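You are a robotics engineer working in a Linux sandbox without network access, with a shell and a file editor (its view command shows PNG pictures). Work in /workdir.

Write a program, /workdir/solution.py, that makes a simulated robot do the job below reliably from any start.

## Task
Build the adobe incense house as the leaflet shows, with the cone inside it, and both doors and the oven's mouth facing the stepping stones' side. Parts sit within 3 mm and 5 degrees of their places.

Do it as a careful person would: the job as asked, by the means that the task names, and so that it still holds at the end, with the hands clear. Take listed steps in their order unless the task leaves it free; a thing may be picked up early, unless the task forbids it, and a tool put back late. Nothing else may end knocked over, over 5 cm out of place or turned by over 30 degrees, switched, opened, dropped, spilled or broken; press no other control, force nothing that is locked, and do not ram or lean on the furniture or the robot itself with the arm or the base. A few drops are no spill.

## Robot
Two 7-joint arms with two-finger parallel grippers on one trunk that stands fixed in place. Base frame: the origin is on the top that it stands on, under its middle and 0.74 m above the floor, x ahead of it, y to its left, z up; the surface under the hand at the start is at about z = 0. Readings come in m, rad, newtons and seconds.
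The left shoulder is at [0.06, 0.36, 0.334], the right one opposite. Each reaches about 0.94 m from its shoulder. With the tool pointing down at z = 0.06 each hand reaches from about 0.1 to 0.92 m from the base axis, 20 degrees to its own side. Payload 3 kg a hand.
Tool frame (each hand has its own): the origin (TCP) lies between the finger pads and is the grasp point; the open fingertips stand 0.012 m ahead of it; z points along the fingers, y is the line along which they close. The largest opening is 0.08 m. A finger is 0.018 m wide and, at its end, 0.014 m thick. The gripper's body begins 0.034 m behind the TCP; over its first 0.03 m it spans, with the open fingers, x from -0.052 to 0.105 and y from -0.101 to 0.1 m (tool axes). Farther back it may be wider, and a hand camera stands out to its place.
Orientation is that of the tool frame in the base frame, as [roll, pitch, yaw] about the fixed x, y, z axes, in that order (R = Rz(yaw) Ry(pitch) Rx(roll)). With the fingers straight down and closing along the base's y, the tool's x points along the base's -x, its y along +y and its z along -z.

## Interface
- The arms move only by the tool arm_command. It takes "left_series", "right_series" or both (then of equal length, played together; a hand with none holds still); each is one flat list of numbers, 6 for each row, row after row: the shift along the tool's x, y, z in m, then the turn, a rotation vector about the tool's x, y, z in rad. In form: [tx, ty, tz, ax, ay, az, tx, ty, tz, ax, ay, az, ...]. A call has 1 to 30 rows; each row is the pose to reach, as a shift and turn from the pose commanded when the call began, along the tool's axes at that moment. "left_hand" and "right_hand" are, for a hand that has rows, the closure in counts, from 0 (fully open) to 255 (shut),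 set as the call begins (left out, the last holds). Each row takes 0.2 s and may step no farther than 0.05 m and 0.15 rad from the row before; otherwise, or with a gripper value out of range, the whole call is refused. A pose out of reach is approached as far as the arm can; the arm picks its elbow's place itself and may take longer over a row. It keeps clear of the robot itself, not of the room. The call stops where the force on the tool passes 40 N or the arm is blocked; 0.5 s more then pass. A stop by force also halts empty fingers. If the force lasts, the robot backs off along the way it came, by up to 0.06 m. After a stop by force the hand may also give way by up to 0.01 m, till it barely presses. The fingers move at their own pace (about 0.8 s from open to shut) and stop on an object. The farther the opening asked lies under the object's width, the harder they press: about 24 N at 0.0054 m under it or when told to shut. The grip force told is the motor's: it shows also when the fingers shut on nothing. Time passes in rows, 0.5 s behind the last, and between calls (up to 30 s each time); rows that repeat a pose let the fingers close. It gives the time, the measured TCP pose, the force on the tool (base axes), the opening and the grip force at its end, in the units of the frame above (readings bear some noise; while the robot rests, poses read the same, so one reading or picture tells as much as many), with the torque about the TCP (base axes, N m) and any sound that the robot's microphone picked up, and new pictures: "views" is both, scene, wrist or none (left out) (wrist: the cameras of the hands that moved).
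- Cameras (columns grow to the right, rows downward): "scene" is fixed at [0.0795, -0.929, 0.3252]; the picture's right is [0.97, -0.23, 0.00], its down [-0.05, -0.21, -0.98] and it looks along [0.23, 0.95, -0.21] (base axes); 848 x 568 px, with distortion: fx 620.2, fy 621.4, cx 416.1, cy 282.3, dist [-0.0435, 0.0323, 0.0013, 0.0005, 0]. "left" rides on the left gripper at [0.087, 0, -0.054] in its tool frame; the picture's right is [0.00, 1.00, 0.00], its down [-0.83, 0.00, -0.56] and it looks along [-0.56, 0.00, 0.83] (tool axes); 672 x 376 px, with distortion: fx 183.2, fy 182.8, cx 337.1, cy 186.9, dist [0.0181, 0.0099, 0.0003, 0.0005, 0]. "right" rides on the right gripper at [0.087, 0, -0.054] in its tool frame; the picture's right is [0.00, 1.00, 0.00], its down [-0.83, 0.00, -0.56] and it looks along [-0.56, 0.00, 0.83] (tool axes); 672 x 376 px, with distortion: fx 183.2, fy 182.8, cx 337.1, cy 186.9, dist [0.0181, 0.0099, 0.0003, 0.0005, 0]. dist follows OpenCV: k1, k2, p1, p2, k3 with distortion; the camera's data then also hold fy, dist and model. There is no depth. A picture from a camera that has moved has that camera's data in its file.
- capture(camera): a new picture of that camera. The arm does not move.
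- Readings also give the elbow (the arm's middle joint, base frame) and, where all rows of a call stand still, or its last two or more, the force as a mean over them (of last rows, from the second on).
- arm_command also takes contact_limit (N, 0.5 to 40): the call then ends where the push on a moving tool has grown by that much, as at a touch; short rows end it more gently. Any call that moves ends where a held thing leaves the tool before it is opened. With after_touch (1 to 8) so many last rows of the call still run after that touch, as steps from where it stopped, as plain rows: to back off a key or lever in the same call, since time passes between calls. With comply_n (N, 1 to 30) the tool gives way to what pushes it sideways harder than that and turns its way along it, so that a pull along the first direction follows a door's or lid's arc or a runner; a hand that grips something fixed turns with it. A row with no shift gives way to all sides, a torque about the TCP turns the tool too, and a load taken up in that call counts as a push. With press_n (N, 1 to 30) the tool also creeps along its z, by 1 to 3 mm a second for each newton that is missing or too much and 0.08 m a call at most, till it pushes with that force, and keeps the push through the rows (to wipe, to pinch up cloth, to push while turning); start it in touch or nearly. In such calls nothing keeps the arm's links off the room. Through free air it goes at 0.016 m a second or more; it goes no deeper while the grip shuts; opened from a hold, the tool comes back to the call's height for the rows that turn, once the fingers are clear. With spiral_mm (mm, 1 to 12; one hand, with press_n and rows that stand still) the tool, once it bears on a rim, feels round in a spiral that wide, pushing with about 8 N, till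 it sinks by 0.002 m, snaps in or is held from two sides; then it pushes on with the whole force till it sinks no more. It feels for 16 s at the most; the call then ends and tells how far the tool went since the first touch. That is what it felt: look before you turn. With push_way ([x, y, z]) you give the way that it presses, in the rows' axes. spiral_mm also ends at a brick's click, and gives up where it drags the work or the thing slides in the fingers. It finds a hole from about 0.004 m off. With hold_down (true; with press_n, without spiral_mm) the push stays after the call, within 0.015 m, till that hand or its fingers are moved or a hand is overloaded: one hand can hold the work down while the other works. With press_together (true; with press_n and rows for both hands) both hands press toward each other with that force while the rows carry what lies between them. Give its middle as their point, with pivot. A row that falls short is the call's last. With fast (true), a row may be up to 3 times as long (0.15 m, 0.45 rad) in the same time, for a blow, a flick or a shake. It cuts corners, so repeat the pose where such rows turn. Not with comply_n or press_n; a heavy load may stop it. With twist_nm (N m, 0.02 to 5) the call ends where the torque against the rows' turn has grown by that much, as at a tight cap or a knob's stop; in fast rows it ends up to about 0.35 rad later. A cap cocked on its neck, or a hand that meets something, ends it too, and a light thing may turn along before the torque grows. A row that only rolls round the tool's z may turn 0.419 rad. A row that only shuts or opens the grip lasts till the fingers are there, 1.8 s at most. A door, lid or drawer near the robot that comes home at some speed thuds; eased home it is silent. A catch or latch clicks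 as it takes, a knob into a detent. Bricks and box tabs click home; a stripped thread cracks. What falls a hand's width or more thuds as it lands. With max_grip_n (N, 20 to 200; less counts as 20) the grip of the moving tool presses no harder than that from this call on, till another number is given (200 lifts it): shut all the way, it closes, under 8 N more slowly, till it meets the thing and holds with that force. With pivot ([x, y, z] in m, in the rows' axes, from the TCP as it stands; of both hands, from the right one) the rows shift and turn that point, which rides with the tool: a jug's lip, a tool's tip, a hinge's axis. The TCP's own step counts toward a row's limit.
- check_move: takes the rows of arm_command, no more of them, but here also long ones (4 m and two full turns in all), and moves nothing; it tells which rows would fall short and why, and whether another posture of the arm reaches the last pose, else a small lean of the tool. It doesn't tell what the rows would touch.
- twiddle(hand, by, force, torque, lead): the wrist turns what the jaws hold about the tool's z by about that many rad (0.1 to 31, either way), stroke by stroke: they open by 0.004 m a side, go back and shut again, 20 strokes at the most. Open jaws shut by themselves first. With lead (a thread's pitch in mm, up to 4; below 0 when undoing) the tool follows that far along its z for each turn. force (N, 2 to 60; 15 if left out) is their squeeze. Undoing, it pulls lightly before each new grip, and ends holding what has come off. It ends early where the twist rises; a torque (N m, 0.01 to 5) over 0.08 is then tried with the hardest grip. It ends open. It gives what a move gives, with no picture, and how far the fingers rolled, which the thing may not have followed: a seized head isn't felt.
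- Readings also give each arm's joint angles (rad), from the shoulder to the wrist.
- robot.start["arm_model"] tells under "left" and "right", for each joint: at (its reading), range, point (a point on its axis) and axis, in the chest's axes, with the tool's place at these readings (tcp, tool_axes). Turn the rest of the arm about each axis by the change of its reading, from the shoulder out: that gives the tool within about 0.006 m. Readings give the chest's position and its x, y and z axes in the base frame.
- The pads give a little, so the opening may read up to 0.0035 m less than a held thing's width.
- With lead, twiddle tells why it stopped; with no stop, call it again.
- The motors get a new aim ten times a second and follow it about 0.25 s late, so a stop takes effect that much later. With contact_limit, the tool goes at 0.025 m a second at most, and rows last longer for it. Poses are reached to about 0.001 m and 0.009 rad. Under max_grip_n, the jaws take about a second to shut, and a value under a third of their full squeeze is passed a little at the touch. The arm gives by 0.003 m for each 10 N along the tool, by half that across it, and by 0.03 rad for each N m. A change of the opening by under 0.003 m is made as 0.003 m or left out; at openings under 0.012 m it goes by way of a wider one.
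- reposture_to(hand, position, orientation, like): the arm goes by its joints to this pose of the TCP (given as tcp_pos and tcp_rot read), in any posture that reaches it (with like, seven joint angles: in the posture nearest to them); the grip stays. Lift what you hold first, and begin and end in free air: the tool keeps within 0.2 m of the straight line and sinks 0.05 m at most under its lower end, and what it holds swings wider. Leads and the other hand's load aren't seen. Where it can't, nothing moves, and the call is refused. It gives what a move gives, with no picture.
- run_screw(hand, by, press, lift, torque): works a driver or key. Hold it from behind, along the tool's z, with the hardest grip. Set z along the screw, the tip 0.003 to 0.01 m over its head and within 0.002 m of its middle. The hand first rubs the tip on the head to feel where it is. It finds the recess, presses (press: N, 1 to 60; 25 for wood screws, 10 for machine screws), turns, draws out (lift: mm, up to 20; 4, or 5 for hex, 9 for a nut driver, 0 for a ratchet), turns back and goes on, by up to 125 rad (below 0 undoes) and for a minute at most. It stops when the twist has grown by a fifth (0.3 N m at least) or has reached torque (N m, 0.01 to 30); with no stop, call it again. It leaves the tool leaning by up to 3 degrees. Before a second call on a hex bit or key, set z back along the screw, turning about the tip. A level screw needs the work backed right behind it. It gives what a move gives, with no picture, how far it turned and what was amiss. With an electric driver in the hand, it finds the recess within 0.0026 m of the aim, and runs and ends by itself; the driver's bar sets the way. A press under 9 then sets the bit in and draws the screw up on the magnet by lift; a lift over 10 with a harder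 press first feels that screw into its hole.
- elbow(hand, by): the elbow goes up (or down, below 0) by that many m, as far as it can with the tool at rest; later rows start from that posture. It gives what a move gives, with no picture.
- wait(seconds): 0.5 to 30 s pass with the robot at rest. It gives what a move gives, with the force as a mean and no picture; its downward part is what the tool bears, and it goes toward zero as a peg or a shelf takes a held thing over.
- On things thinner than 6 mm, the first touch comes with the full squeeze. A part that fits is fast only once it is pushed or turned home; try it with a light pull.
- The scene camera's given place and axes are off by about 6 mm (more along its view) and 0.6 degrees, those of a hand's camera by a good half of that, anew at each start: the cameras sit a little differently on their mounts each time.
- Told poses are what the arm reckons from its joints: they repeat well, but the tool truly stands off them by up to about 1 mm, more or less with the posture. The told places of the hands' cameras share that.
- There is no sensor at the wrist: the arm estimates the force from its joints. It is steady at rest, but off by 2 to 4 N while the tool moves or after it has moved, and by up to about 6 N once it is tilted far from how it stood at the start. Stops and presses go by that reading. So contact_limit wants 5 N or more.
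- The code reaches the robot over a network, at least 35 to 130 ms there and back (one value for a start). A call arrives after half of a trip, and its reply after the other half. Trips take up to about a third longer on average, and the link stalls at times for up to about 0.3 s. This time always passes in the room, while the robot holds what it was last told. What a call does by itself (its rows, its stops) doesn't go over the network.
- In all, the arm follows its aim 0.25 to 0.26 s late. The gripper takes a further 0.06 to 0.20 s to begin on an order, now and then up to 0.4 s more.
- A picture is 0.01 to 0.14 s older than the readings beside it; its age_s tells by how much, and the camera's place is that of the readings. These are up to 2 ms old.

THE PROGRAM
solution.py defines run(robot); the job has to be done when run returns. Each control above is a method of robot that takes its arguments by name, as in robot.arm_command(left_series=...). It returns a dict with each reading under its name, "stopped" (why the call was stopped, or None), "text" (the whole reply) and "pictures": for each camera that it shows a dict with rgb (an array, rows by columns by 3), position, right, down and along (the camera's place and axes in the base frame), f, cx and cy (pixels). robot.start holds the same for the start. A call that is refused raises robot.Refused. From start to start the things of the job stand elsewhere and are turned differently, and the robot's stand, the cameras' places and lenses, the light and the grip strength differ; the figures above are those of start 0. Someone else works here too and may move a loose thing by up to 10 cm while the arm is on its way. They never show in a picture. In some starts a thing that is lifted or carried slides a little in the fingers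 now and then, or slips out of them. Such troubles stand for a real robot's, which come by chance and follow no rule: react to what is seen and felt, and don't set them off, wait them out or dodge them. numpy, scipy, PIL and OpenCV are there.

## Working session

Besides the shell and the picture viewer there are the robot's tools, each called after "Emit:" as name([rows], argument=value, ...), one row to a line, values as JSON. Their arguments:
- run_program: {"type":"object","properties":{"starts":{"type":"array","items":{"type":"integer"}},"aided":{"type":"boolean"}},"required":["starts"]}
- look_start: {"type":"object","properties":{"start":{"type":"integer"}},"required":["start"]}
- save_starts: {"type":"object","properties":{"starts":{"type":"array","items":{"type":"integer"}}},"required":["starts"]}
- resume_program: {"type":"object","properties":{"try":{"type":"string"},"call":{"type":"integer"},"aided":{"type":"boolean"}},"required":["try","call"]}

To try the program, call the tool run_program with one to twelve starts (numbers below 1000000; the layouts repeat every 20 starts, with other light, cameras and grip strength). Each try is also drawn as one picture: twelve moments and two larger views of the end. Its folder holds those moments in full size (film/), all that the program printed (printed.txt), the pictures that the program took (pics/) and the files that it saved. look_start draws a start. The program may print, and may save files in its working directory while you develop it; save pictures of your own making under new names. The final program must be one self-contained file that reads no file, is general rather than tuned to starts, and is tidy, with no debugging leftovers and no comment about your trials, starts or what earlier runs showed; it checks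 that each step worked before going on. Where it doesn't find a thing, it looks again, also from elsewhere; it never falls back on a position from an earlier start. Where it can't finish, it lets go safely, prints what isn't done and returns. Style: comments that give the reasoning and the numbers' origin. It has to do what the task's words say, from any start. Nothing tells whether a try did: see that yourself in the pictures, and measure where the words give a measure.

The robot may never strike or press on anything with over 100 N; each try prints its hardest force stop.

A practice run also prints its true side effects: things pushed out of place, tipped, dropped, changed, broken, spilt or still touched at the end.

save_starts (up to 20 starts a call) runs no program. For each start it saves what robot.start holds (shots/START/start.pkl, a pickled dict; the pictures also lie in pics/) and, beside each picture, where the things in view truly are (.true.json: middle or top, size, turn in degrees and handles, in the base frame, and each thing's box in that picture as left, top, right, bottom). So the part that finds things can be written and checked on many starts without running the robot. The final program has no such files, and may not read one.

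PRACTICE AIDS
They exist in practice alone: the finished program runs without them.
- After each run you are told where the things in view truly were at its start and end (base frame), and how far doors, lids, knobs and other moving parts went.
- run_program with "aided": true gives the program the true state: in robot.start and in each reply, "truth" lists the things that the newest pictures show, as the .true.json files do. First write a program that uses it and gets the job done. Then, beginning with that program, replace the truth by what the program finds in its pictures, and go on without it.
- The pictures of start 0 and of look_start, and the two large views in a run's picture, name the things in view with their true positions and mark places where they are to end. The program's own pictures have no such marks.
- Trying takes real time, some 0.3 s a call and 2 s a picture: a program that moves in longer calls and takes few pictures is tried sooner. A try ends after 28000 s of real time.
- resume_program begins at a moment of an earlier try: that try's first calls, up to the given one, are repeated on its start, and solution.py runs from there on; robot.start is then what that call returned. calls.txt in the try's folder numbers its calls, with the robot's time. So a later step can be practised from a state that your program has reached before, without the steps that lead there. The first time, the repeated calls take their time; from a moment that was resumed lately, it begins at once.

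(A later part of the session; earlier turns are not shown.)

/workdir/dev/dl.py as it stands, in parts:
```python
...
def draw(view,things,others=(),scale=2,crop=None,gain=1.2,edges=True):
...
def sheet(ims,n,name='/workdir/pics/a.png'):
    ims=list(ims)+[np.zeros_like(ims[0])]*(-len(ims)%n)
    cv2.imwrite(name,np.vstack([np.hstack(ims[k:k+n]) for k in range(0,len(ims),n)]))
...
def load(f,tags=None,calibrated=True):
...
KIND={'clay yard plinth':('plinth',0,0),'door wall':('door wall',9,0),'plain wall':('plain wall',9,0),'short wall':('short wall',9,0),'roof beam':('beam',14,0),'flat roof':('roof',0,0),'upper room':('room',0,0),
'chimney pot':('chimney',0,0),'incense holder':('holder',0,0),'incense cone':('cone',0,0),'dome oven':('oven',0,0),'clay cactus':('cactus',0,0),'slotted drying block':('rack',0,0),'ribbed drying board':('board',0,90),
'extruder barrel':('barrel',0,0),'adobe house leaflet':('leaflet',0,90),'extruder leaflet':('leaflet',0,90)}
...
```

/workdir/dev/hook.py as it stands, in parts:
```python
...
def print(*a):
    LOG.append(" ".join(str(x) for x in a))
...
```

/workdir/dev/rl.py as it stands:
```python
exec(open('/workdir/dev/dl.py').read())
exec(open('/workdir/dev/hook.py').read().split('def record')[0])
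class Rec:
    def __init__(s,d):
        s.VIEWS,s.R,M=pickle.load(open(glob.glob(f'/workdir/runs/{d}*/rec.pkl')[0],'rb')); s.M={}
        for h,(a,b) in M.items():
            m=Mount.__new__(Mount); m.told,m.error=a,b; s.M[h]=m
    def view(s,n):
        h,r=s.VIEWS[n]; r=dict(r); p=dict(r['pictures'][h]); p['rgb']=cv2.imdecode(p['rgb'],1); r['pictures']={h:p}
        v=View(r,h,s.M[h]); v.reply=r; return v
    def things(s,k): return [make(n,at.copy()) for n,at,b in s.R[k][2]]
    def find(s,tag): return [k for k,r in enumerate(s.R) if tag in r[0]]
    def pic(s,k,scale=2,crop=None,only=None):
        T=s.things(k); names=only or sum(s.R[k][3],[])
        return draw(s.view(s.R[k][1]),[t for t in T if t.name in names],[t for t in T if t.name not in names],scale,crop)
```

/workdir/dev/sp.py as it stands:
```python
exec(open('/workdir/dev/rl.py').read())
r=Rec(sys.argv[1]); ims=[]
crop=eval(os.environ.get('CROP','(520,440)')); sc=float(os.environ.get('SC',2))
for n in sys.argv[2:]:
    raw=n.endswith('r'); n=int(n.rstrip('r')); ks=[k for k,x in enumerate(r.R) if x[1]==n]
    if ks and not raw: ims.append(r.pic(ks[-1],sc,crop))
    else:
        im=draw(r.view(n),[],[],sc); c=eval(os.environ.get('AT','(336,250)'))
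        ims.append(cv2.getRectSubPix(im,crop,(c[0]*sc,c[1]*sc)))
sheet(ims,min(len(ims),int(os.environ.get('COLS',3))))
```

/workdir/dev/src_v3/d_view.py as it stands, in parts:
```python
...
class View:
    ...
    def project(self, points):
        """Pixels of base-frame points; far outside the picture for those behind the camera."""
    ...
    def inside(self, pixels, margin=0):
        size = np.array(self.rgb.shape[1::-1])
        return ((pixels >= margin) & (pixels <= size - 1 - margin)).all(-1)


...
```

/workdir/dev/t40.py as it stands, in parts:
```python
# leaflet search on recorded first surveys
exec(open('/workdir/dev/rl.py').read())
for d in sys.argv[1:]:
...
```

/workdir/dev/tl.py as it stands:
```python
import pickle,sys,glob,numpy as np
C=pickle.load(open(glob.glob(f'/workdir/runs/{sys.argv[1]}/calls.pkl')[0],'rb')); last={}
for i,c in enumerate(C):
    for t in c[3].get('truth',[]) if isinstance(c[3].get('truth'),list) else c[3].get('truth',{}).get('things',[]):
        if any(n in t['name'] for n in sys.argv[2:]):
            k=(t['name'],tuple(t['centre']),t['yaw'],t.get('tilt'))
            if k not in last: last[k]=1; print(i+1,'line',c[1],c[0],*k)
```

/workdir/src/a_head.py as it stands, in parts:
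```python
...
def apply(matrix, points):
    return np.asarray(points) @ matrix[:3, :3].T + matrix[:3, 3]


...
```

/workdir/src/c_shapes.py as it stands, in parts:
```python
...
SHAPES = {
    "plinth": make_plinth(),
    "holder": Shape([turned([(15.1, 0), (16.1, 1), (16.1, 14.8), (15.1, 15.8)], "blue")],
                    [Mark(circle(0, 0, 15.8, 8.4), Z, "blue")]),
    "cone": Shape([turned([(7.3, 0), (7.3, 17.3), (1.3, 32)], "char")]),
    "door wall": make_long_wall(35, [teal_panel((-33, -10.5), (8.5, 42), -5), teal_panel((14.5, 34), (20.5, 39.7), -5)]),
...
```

```bash
cd /workdir; for d in runs/021_*; do echo $d; grep -E "^(DROP|LIES|NOT SEEN|trouble|CRASH)|MOVED" $d/log.txt | cut -c1-150; done
```

```text
runs/021_start61
trouble the fingers closed to 0.0 mm on the roof
DROP cactus [272.0 -99.2 161.0]
DROP holder [332.5 -22.9 167.6]
LIES cactus [0.248, -0.043, 0.03] 81 170.0
LIES holder [0.333, -0.023, 0.167] 4 -84.0
DROP cone [ 269.4  160.5  173.1]
DROP short wall [ 297.9  155.0  164.9]
trouble the hand met something on its way down to the chimney
LIES cone [0.25, 0.175, 0.007] 90 -146.0
LIES short wall [0.3, 0.241, 0.027] 90 -93.0
DROP room [ 406.6  237.4  171.1]
trouble the plain wall is not where it was seen
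DROP beam [ 262.1 -149.5  171.2]
NOT SEEN room
NOT SEEN beam
trouble the hand met something on its way down to the oven
trouble the door wall is not where it was seen
runs/021_start63
DROP cone [ 246.1   67.4  175.1]
DROP holder [ 262.5  151.4  167.9]
DROP chimney [ 201.5   69.0  174.4]
LIES cone [0.211, 0.068, 0.021] 90 -92.0
LIES holder [0.263, 0.151, 0.008] 0 -123.0
LIES chimney [0.201, 0.068, 0.174] 22 -113.0
DROP beam [ 228.0 -169.2  169.6]
trouble the fingers closed to 0.0 mm on the room
DROP plain wall [ 337.8   71.0  164.2]
LIES beam [0.227, -0.169, 0.005] 0 -2.0
LIES plain wall [0.338, 0.071, 0.163] 10 -118.0
trouble the room is not where it was seen
DROP door wall [ 231.6   27.6  164.0]
DROP roof [234.9 -12.5 168.7]
LIES door wall [0.238, 0.047, 0.049] 6 -113.0
LIES roof [0.234, -0.012, 0.168] 2 122.0
trouble the room is not where it was seen
trouble the room is not where it was seen
runs/021_start64
DROP cone [ 370.9  229.5  175.2]
trouble the hand met something on its way down to the roof
DROP door wall [ 272.3  121.1  164.9]
LIES cone [0.25, 0.41, 0.007] 90 33.0
trouble the left arm fell short of its aim
LIES door wall [0.273, 0.121, 0.165] 6 -88.0
DROP cactus [271.7 -95.1 160.3]
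DROP chimney [ 255.5  186.3  158.4]
DROP short wall [ 268.3   83.6  164.6]
LIES cactus [0.313, -0.106, 0.016] 85 -18.0
LIES chimney [0.255, 0.186, 0.013] 0 157.0
LIES short wall [0.268, 0.083, 0.164] 15 -88.0
DROP beam [ 247.5 -137.4  173.6]
DROP holder [ 381.3    2.0  168.7]
DROP oven [ 201.9   56.4  178.6]
LIES beam [0.248, -0.138, 0.005] 0 -16.0
LIES holder [0.37, 0.005, 0.015] 0 -156.0
LIES oven [0.202, 0.056, 0.178] 9 92.0
trouble the left arm stopped: stopped in row 4 (left hand): the held thing left the tool; the commanded pose is now the measured one
trouble the right arm stopped: stopped in row 4 (right hand): the held thing left the tool; the commanded pose is now the measured one
runs/021_start66
trouble the room is not where it was seen
trouble the room is not where it was seen
trouble the room is not where it was seen
     track #39 0.92 0.75 0.79 0.62 0.69 0.87 MOVED [-1.6 -0.1 0.2 -0.0 3.0 0.0]
DROP oven [ 308.8  126.2  177.7]
     track #44 0.78 0.55 0.69 0.66 0.46 0.78 MOVED [0.7 -0.0 3.2 -0.0 -6.7 0.0]
DROP beam [257.1  -2.3 167.9]
DROP short wall [ 425.1  141.7  165.0]
LIES oven [0.314, 0.08, 0.034] 0 -166.0
LIES beam [0.201, 0.035, 0.005] 180 55.0
LIES short wall [0.425, 0.141, 0.164] 6 -86.0
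DROP cone [ 291.0  112.5  174.0]
DROP roof [292.9 -10.4 169.1]
trouble the room is not where it was seen
LIES cone [0.306, 0.14, 0.021] 90 155.0
LIES roof [0.292, -0.005, 0.025] 0 -171.0
DROP chimney [ 387.3 -207.9  174.2]
DROP cactus [ 385.6   23.0  160.4]
LIES chimney [0.387, -0.208, 0.013] 0 -47.0
LIES cactus [0.385, 0.023, 0.16] 8 149.0
runs/021_start67
DROP room [301.9 -85.7 163.7]
DROP oven [335.6 -17.3 178.8]
trouble the cone is not where it was seen
LIES room [0.302, -0.085, 0.03] 0 -23.0
LIES oven [0.391, 0.125, 0.027] 31 -162.0
trouble the cone is not where it was seen
trouble the cone is not where it was seen
DROP roof [318.2 -63.0 164.6]
LIES roof [0.318, -0.063, 0.164] 11 75.0
DROP beam [ 209.6    1.9  170.1]
DROP plain wall [232.2 -23.5 165.3]
trouble the chimney is not where it was seen
LIES beam [0.208, 0.002, 0.019] 0 0.0
LIES plain wall [0.221, -0.064, 0.019] 90 -46.0
DROP door wall [198.1 -50.3 165.3]
trouble the chimney is not where it was seen
LIES door wall [0.118, -0.024, 0.02] 92 -156.0
runs/021_start68
DROP holder [ 226.8   73.8  163.9]
DROP roof [323.4 -24.1 169.5]
DROP chimney [468.3 -79.1 104.4]
LIES holder [0.247, 0.106, 0.008] 0 -75.0
LIES roof [0.324, -0.024, 0.025] 0 -102.0
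LIES chimney [0.468, -0.079, 0.104] 0 -24.0
DROP door wall [ 332.8  273.8  146.1]
DROP cactus [ 242.7   20.1  160.6]
DROP cone [255.5 -83.5 172.7]
LIES door wall [0.333, 0.274, 0.048] 0 -99.0
LIES cactus [0.268, 0.072, 0.01] 99 -63.0
LIES cone [0.255, -0.083, 0.172] 8 -131.0
DROP oven [402.5 -29.5 179.0]
DROP beam [ 336.4 -136.4  170.9]
trouble the hand met something on its way down to the plain wall
LIES oven [0.421, 0.066, 0.021] 90 -113.0
LIES beam [0.336, -0.137, 0.005] 0 5.0
trouble the hand met something on its way down to the short wall
DROP room [ 333.6  134.0  172.5]
LIES room [0.333, 0.134, 0.171] 20 0.0
```

```bash
cd /workdir && sed -n 7,34p runs/021_start61/log.txt | cut -c1-190; echo; sed -n 7,30p runs/021_start66/log.txt | cut -c1-190; echo; grep -B9 -E "^trouble (the hand met|the fingers)" runs/021_start6[1348]/log.txt -h| cut -c1-190
```

```text
  search leaflet 0.86 [544.5 34.3 0.2 -0.0 0.0 -1.2]
  search leaflet 0.78 [539.8 -632.8 -0.0 0.0 0.0 0.0]
  search plinth 0.94 [276.3 29.4 0.1 0.0 -0.0 31.2]
  search rack 0.92 [404.6 235.8 0.4 -0.0 0.0 -89.8]
  search board 0.97 [193.1 -182.4 0.2 0.0 -0.0 30.4]
  search barrel 0.94 [435.1 -369.8 -0.1 -0.0 -0.0 -0.1]
  search roof 0.81 [515.2 -305.1 0.1 0.0 0.0 87.9]
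  search room 0.76 [416.5 375.7 0.6 -0.0 0.0 34.1]
  search cactus 0.86 [312.3 -208.3 0.3 0.0 0.0 -68.5]
  search oven 0.85 [444.5 -168.0 0.3 -0.0 -0.0 -1.7]
  search holder 1.00 [243.1 258.3 0.5 0.0 0.0 1.7]
  search chimney 0.94 [370.9 -157.0 0.3 -0.0 -0.0 -1.2]
  search cone 0.99 [254.9 187.8 0.3 0.0 -0.0 -0.6]
     shown door wall 481 0.83
     shown plain wall 389 0.92
     shown short wall 144 0.97
     shown short wall 141 0.99
     shown beam 199 0.98
     shown beam 194 0.96
     shown beam 207 0.98
  plan roof right cost 11.0 [514.5 -323.1 25.3 87.9 -24.0 0.0] [264.6 -329.3 25.2 31.2 -24.0 0.0] 6 4 0.18
     measure roof #18 | roof 92 0.93 [-0.6 0.8 -0.0 -0.0 -0.0 0.2]
     measure roof #19 | roof 202 0.88 [0.2 -0.4 0.7 0.0 0.0 -0.0]
     feel [0.1 0.3 0.2 0.0 0.2 0.1] False [0.6, 1.5, 2.8] 0.034
     measure roof #20 | roof 289 0.85 [0.0 0.1 0.8 -0.0 0.0 -0.1]
     trim [0.1 0.2 0.1 0.2 0.2 0.1]
   grip roof 0.0 15.4 [0.0, 0.7, 3.6]
trouble the fingers closed to 0.0 mm on the roof

  search leaflet 0.87 [540.3 20.4 0.1 -0.0 0.0 0.1]
  search leaflet 0.61 [539.4 -508.2 0.2 -0.0 0.0 -0.0]
  search plinth 1.00 [317.9 35.8 0.2 -0.0 -0.0 -85.7]
  search rack 0.90 [391.4 236.6 0.5 -0.0 0.0 -86.1]
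  search board 0.77 [162.3 -183.5 0.9 -0.0 0.0 -144.3]
  search barrel 0.87 [434.7 -370.5 -0.1 -0.0 -0.0 -0.7]
  search roof 0.91 [432.8 -206.6 0.7 -0.0 -0.0 -170.8]
  search room 0.91 [200.6 293.8 0.6 -0.0 -0.0 -69.6]
  search cactus 0.97 [454.9 -136.4 0.4 -0.0 -0.0 151.9]
  search oven 0.86 [438.2 3.8 0.5 0.0 0.0 6.0]
  search holder 0.99 [442.2 387.0 0.6 0.0 -0.0 -4.0]
  search chimney 0.92 [384.9 -303.3 0.4 0.0 -0.0 -2.8]
  search cone 1.00 [165.1 1.5 0.2 -0.0 0.0 -2.0]
     shown door wall 446 0.88
     shown plain wall 408 0.88
     shown short wall 140 0.99
     shown short wall 136 0.98
     shown beam 174 0.82
     shown beam 181 0.80
     shown beam 181 0.79
  plan room right cost 10.2 [203.2 286.8 37.2 110.4 30.0 0.0] [304.3 -166.2 36.5 124.3 30.0 0.0] 8 5 0.18
     measure room #18 | room 63 1.00 [0.2 1.4 0.0 0.0 -0.0 0.1]
   check: right 2/8 [208.8 271.1 110.7 70.3 15.1 -0.0] the arm would meet the other arm short by 0.01 m and 0.279 rad
   check: right 5/10 [200.3 295.0 110.7 190.3 -15.0 0.0] the arm would meet the robot's body short by 0.01 m and 0.332 rad

     shown beam 194 0.96
     shown beam 207 0.98
  plan roof right cost 11.0 [514.5 -323.1 25.3 87.9 -24.0 0.0] [264.6 -329.3 25.2 31.2 -24.0 0.0] 6 4 0.18
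     measure roof #18 | roof 92 0.93 [-0.6 0.8 -0.0 -0.0 -0.0 0.2]
     measure roof #19 | roof 202 0.88 [0.2 -0.4 0.7 0.0 0.0 -0.0]
     feel [0.1 0.3 0.2 0.0 0.2 0.1] False [0.6, 1.5, 2.8] 0.034
     measure roof #20 | roof 289 0.85 [0.0 0.1 0.8 -0.0 0.0 -0.1]
     trim [0.1 0.2 0.1 0.2 0.2 0.1]
   grip roof 0.0 15.4 [0.0, 0.7, 3.6]
trouble the fingers closed to 0.0 mm on the roof
--
     track #74 0.99 0.99 
      call 368 arm_command None [('heard', 'thud')]
     posture right [0.504, -0.267, -1.182, 2.096, -0.267, 1.162, -1.78]
DROP short wall [ 297.9  155.0  164.9]
  plan chimney left cost 1.7 [370.9 -157.0 19.3 -136.2 -0.0 0.0] [420.0 -60.0 19.0 -133.8 0.0 0.0] 7 3 0.18
     measure chimney #75 | chimney 51 0.88 [-1.2 -0.8 -0.1 -0.0 -0.0 0.0]
     measure chimney #76 | chimney 100 0.93 [0.2 0.2 0.1 -0.0 -0.0 0.0]
      call 387 arm_command stopped in row 19 (left hand): the force on the tool changed by as much as was asked; the commanded pose now lies on the row's line, as far along as the tool got [
     feel [0.0 0.8 9.4 0.0 -0.1 -0.2] True [-0.2, -2.4, 3.5] 0.0421
trouble the hand met something on its way down to the chimney
--
     posture right [0.489, -0.255, -1.169, 2.096, -0.255, 1.161, -1.785]
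NOT SEEN room
NOT SEEN beam
  plan oven right cost 2.2 [444.5 -168.0 21.8 103.3 -0.0 -0.0] [240.0 220.0 21.5 136.2 0.0 0.0] 5 5 0.18
     measure oven #132 | oven 59 0.86 [-0.1 0.8 -0.0 0.0 -0.0 -0.0]
     neighbour board 6067 0.54
     measure oven #133 | oven 118 0.87 [0.2 -0.8 0.5 -0.0 -0.0 -0.0]
      call 661 arm_command stopped in row 19 (right hand): the force on the tool changed by as much as was asked; the commanded pose now lies on the row's line, as far along as the tool got 
     feel [0.0 -0.1 5.8 0.0 0.1 -0.0] True [-2.7, 0.1, -0.4] 0.0613
trouble the hand met something on its way down to the oven
--
     posture left [0.487, -0.258, -1.168, 2.1, -0.264, 1.155, -1.78]
DROP beam [ 228.0 -169.2  169.6]
  plan room right cost 3.9 [356.8 -63.1 34.0 116.7 0.0 0.0] [280.0 180.0 33.5 86.0 0.0 0.0] 6 4 0.18
     measure room #90 | room 68 1.00 [-0.7 1.4 0.0 0.0 -0.0 0.1]
     measure room #91 | room 128 1.00 [0.3 -0.4 0.5 0.0 -0.0 -0.3]
     feel [-0.1 -0.2 0.2 0.0 0.4 0.3] False [-0.4, 1.0, 1.9] 0.056
     measure room #92 | room 222 0.70 [0.0 0.0 0.5 0.0 -0.0 -0.0]
     trim [-0.2 -0.2 0.1 0.0 -0.3 0.0]
   grip room 0.0 15.9 [-1.1, 0.5, 1.8]
trouble the fingers closed to 0.0 mm on the room
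--
     track #23 0.96 0.96 
      call 98 arm_command None [('heard', 'thud')]
     posture left [0.499, -0.255, -1.18, 2.096, -0.26, 1.159, -1.782]
DROP cone [ 370.9  229.5  175.2]
  plan roof left cost 5.3 [382.3 7.0 24.9 -120.9 -12.0 -0.0] [382.1 377.9 24.2 -6.7 -12.0 0.0] 6 5 0.18
     measure roof #24 | roof 103 0.88 [-0.1 -0.2 -0.0 -0.0 -0.0 0.2]
     measure roof #25 | roof 213 0.87 [0.3 0.2 0.5 -0.0 0.0 -0.0]
      call 116 arm_command stopped in row 18 (left hand): the force on the tool changed by as much as was asked; the commanded pose now lies on the row's line, as far along as the tool got [
     feel [0.5 -0.1 9.9 -0.1 -0.1 -0.4] True [-4.3, 0.7, 0.7] 0.0338
trouble the hand met something on its way down to the roof
--
      call 718 arm_command None [('heard', 'thud')]
     posture left [0.489, -0.257, -1.169, 2.096, -0.257, 1.159, -1.789]
DROP beam [ 336.4 -136.4  170.9]
  plan plain wall left cost 8.8 [311.9 267.7 58.2 -98.6 -0.0 -0.0] [440.0 440.0 49.0 -101.3 0.0 0.0] 5 4 0.18
     measure plain wall #149 | plain wall 154 0.98 [-0.2 -1.0 0.0 0.0 -0.0 0.1]
     neighbour room 272 0.60
     measure plain wall #150 | plain wall 287 0.93 [0.2 0.5 0.9 0.0 -0.0 0.0]
      call 736 arm_command stopped in row 5 (left hand): the force on the tool changed by as much as was asked; the commanded pose now lies on the row's line, as far along as the tool got []
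     feel [1.0 0.2 34.9 0.1 0.1 -0.2] True [1.8, -0.4, 0.1] 0.022
trouble the hand met something on its way down to the plain wall
--
  look plan right cost 10.1 [337.4 -121.3 130.7 60.0 0.0 0.0]
  look plan right cost 10.4 [345.1 -136.4 130.7 -0.0 0.0 0.0]
  look plan right cost 12.3 [340.6 -147.1 130.7 -40.0 0.0 0.0]
     posture right [0.485, -0.257, -1.168, 2.098, -0.26, 1.157, -1.789]
  plan short wall right cost 3.9 [350.0 225.6 58.2 81.4 0.0 0.0] [420.0 120.0 49.0 78.7 0.0 0.0] 8 3 0.18
     measure short wall #181 | short wall 75 0.97 [0.8 0.2 -0.1 0.0 0.0 -0.2]
     measure short wall #182 | short wall 154 0.92 [-0.1 -0.3 0.2 0.0 0.0 0.1]
      call 887 arm_command stopped in row 5 (right hand): the force on the tool changed by as much as was asked; the commanded pose now lies on the row's line, as far along as the tool got [
     feel [0.4 0.1 35.4 0.1 -0.0 0.0] True [0.0, -0.7, 0.2] 0.0219
trouble the hand met something on its way down to the short wall
```

```bash
cd /workdir && export OMP_NUM_THREADS=1; python3 dev/tl.py 021_start61 chimney oven | cut -c1-150; python3 dev/tl.py 021_start63 room | cut -c1-150; CROP='(560,400)' SC=1.6 python3 dev/sp.py 021_start61 75 76 132 133 && cp pics/a.png pics/b.png;  CROP='(560,400)' SC=1.6 python3 dev/sp.py 021_start63 90 91 92; python3 -c "
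import cv2,numpy as np
a=cv2.imread('pics/a.png');b=cv2.imread('pics/b.png');cv2.imwrite('pics/a.png',np.vstack([b,a]))"
```

```text
1 line 0 arm_command chimney pot (0.371, -0.157, 0.013) 161.0 0
1 line 0 arm_command dome oven (0.445, -0.168, 0.02) -54.0 0
165 line 58 arm_command chimney pot (0.37, -0.157, 0.013) 161.0 0
1 line 0 arm_command upper room (0.356, -0.063, 0.016) 116.0 0
444 line 129 arm_command upper room (0.331, 0.002, 0.016) 116.0 0
```

View /workdir/pics/a.png

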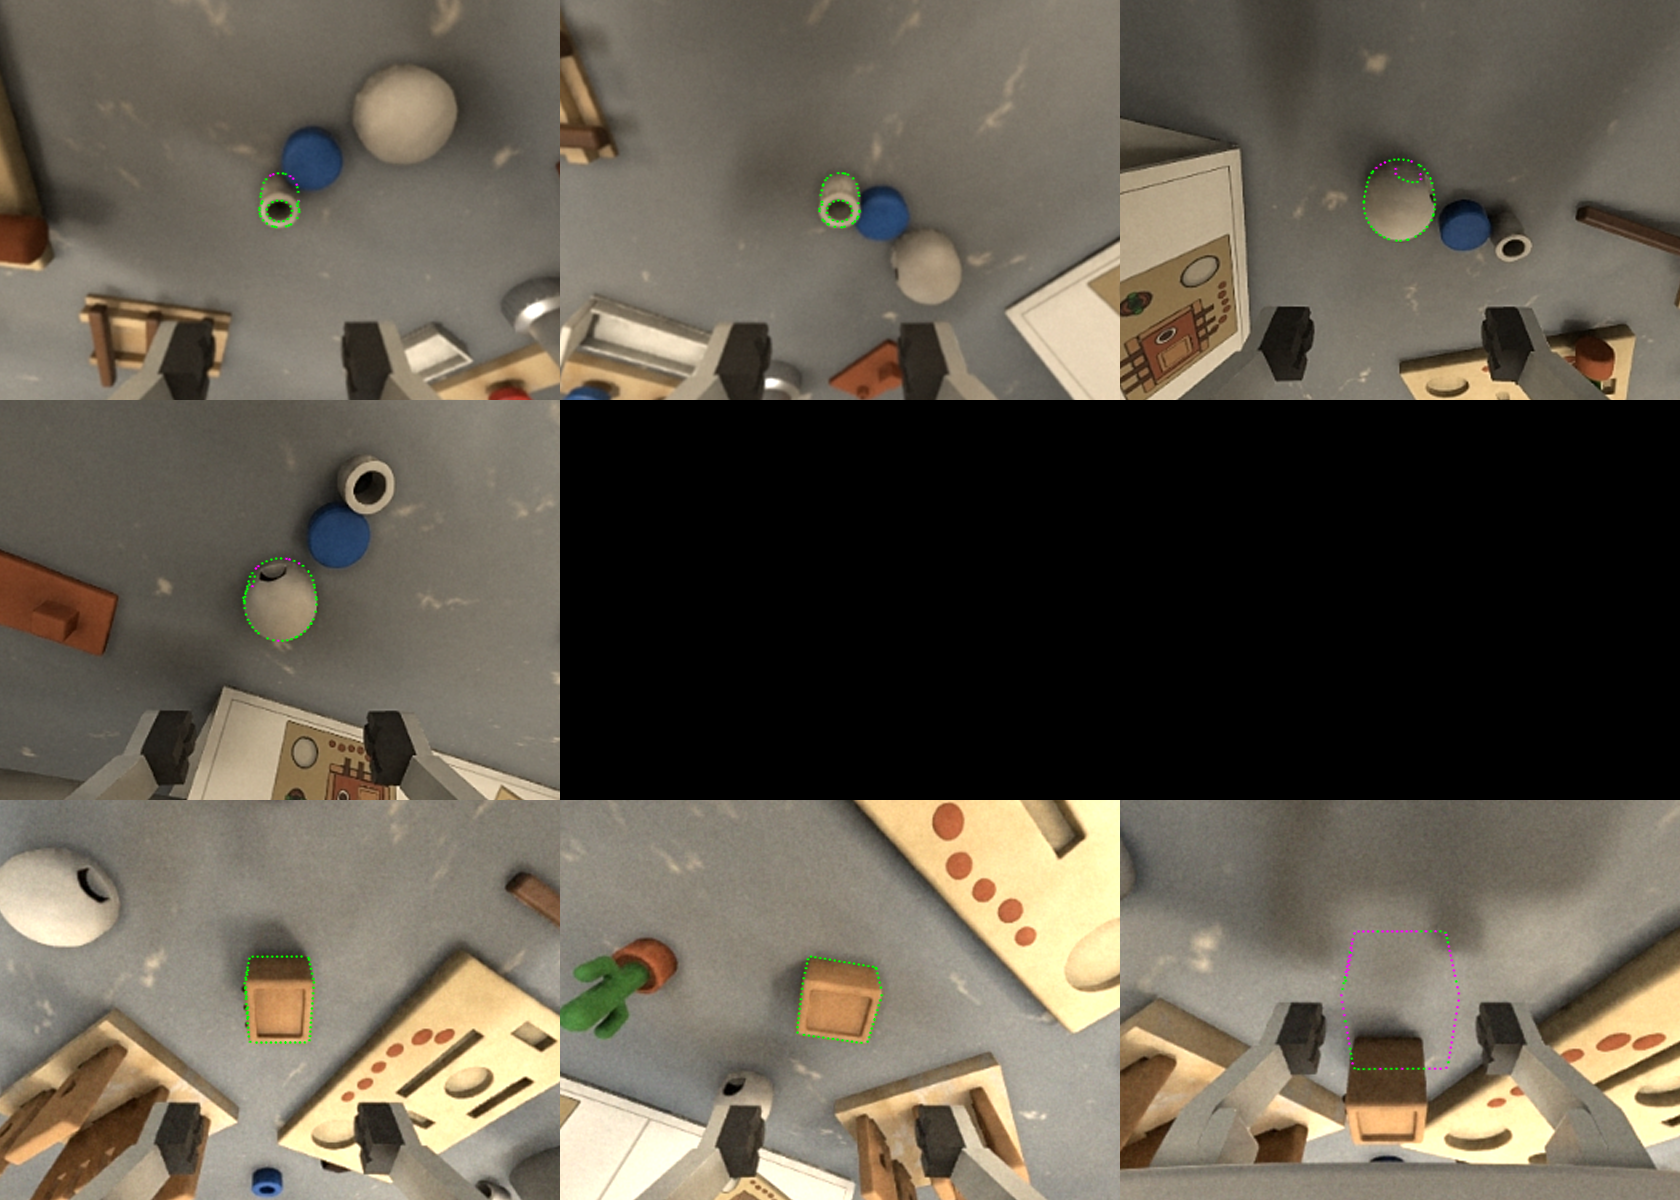

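```bash
cd /workdir && export OMP_NUM_THREADS=1; cat > dev/dr.py <<'EOF'
exec(open('/workdir/dev/rl.py').read())
NAME={v[0]:k for k,v in KIND.items()}
def drops(pat='021_*'):
    out=[]
    for f in sorted(glob.glob(f'/workdir/runs/{pat}/drops.pkl')):
        run=f.split('/')[-2]; r=Rec(run); C=pickle.load(open(f.replace('drops','calls'),'rb')); caps=[c for c in C if c[0]=='capture']
        for d in pickle.load(open(f,'rb')):
            T={}
            for n in d['survey']+d['high']:
                t=caps[n][3]['truth']; t=t if isinstance(t,list) else t['things']
                for x in t: T[(x['name'],tuple(np.round(np.array(x['centre'])/0.004)))]=x
            d['all']=list(T.values())
            m=[t for t in d['all'] if t['name']==NAME[d['kind']] and all(np.linalg.norm(apply(at,SHAPES[k].centre)-t['centre'])>0.004 for k,at in d['known'] if k==d['kind'])]
            d['truth']=min(m,key=lambda t:np.linalg.norm(t['centre']-d['point'])) if m else None
            d['run']=run; d['rec']=r; out.append(d)
    return out
EOF
cat > dev/t41.py <<'EOF'
exec(open('/workdir/dev/dr.py').read())
D=drops(); ims=[]
for k,d in enumerate(D):
    t=d['truth']
    print(k,d['run'][-2:],d['kind'],t and (t['centre'],t['tilt']),t and round(np.linalg.norm((t['centre']-d['point'])[:2])*1000),t and round(np.linalg.norm((t['centre']-d['drop'])[:2])*1000),len(d['high']),len(d['low']))
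    if t and d['high']:
        vs=[d['rec'].view(n) for n in d['high']]; v=min(vs,key=lambda v:np.linalg.norm(v.eye-t['centre'])+(not v.inside(v.project(np.array(t['centre'])),30)))
        s=1.5 if d['kind'] in('door wall','plain wall','beam','short wall','roof') else 2.5
        im=cv2.getRectSubPix(draw(v,[],[],s),(230,200),tuple(v.project(np.array(t['centre']))*s)); cv2.putText(im,f"{k} {d['kind']} {t['tilt']}",(3,14),0,0.5,(0,255,255)); ims.append(im)
sheet(ims,8)
EOF
python3 dev/t41.py
```

```text
0 61 cactus ([0.248, -0.043, 0.03], 81) 24 61 6 0
1 61 holder ([0.398, -0.155, 0.008], 180) 165 147 6 6
2 61 cone None None None 6 6
3 61 short wall None None None 6 0
4 63 cone ([0.214, 0.09, 0.007], 90) 19 39 6 6
5 63 holder ([0.263, 0.151, 0.008], 0) 20 1 6 6
6 63 chimney ([0.041, 0.058, 0.01], 90) 167 161 6 6
7 63 beam ([0.227, -0.169, 0.005], 0) 7 1 6 0
8 63 plain wall ([0.3, 0.104, 0.014], 90) 51 50 6 0
9 63 door wall ([0.2, 0.069, 0.019], 90) 43 52 6 0
10 63 roof ([0.205, -0.023, 0.03], 9) 46 32 6 6
11 64 door wall ([0.312, 0.129, 0.018], 67) 50 40 6 0
12 64 cactus ([0.313, -0.106, 0.016], 85) 15 43 6 0
13 64 chimney ([0.255, 0.186, 0.013], 0) 6 1 6 6
14 64 short wall ([0.269, 0.074, 0.047], 0) 7 10 6 0
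15 64 beam ([0.248, -0.138, 0.005], 0) 14 1 6 0
16 64 holder ([0.37, 0.005, 0.015], 0) 14 12 6 6
17 64 oven ([0.205, 0.067, 0.034], 0) 10 11 6 6
18 66 oven ([0.314, 0.08, 0.034], 0) 7 46 6 6
19 66 beam ([0.201, 0.035, 0.005], 180) 20 67 6 0
20 66 short wall ([0.43, 0.057, 0.027], 90) 60 85 6 0
21 66 cone ([0.306, 0.14, 0.021], 90) 3 31 6 6
22 66 roof ([0.292, -0.005, 0.025], 0) 11 6 6 6
23 66 chimney ([0.387, -0.208, 0.013], 0) 32 0 6 6
24 66 cactus ([0.42, -0.029, 0.01], 99) 46 62 6 0
25 67 room ([0.302, -0.085, 0.03], 0) 7 1 6 6
26 67 oven ([0.391, 0.125, 0.027], 31) 17 153 6 6
27 67 roof ([0.374, -0.045, 0.009], 173) 56 59 6 6
28 67 beam ([0.208, 0.002, 0.019], 0) 4 2 6 0
29 67 plain wall ([0.221, -0.064, 0.019], 90) 20 42 6 0
30 67 door wall ([0.118, -0.024, 0.02], 92) 17 84 6 0
31 68 holder ([0.247, 0.106, 0.008], 0) 17 38 6 6
32 68 roof ([0.324, -0.024, 0.025], 0) 6 1 6 6
33 68 chimney ([0.468, -0.079, 0.013], 0) 24 0 6 6
34 68 door wall ([0.333, 0.274, 0.048], 0) 26 0 6 0
35 68 cactus ([0.268, 0.072, 0.01], 99) 16 58 6 0
36 68 cone ([0.209, -0.085, 0.021], 90) 48 46 6 6
37 68 oven ([0.421, 0.066, 0.021], 90) 30 97 6 6
38 68 beam ([0.336, -0.137, 0.005], 0) 8 1 6 0
39 68 room ([0.29, 0.082, 0.026], 118) 66 68 6 6
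```

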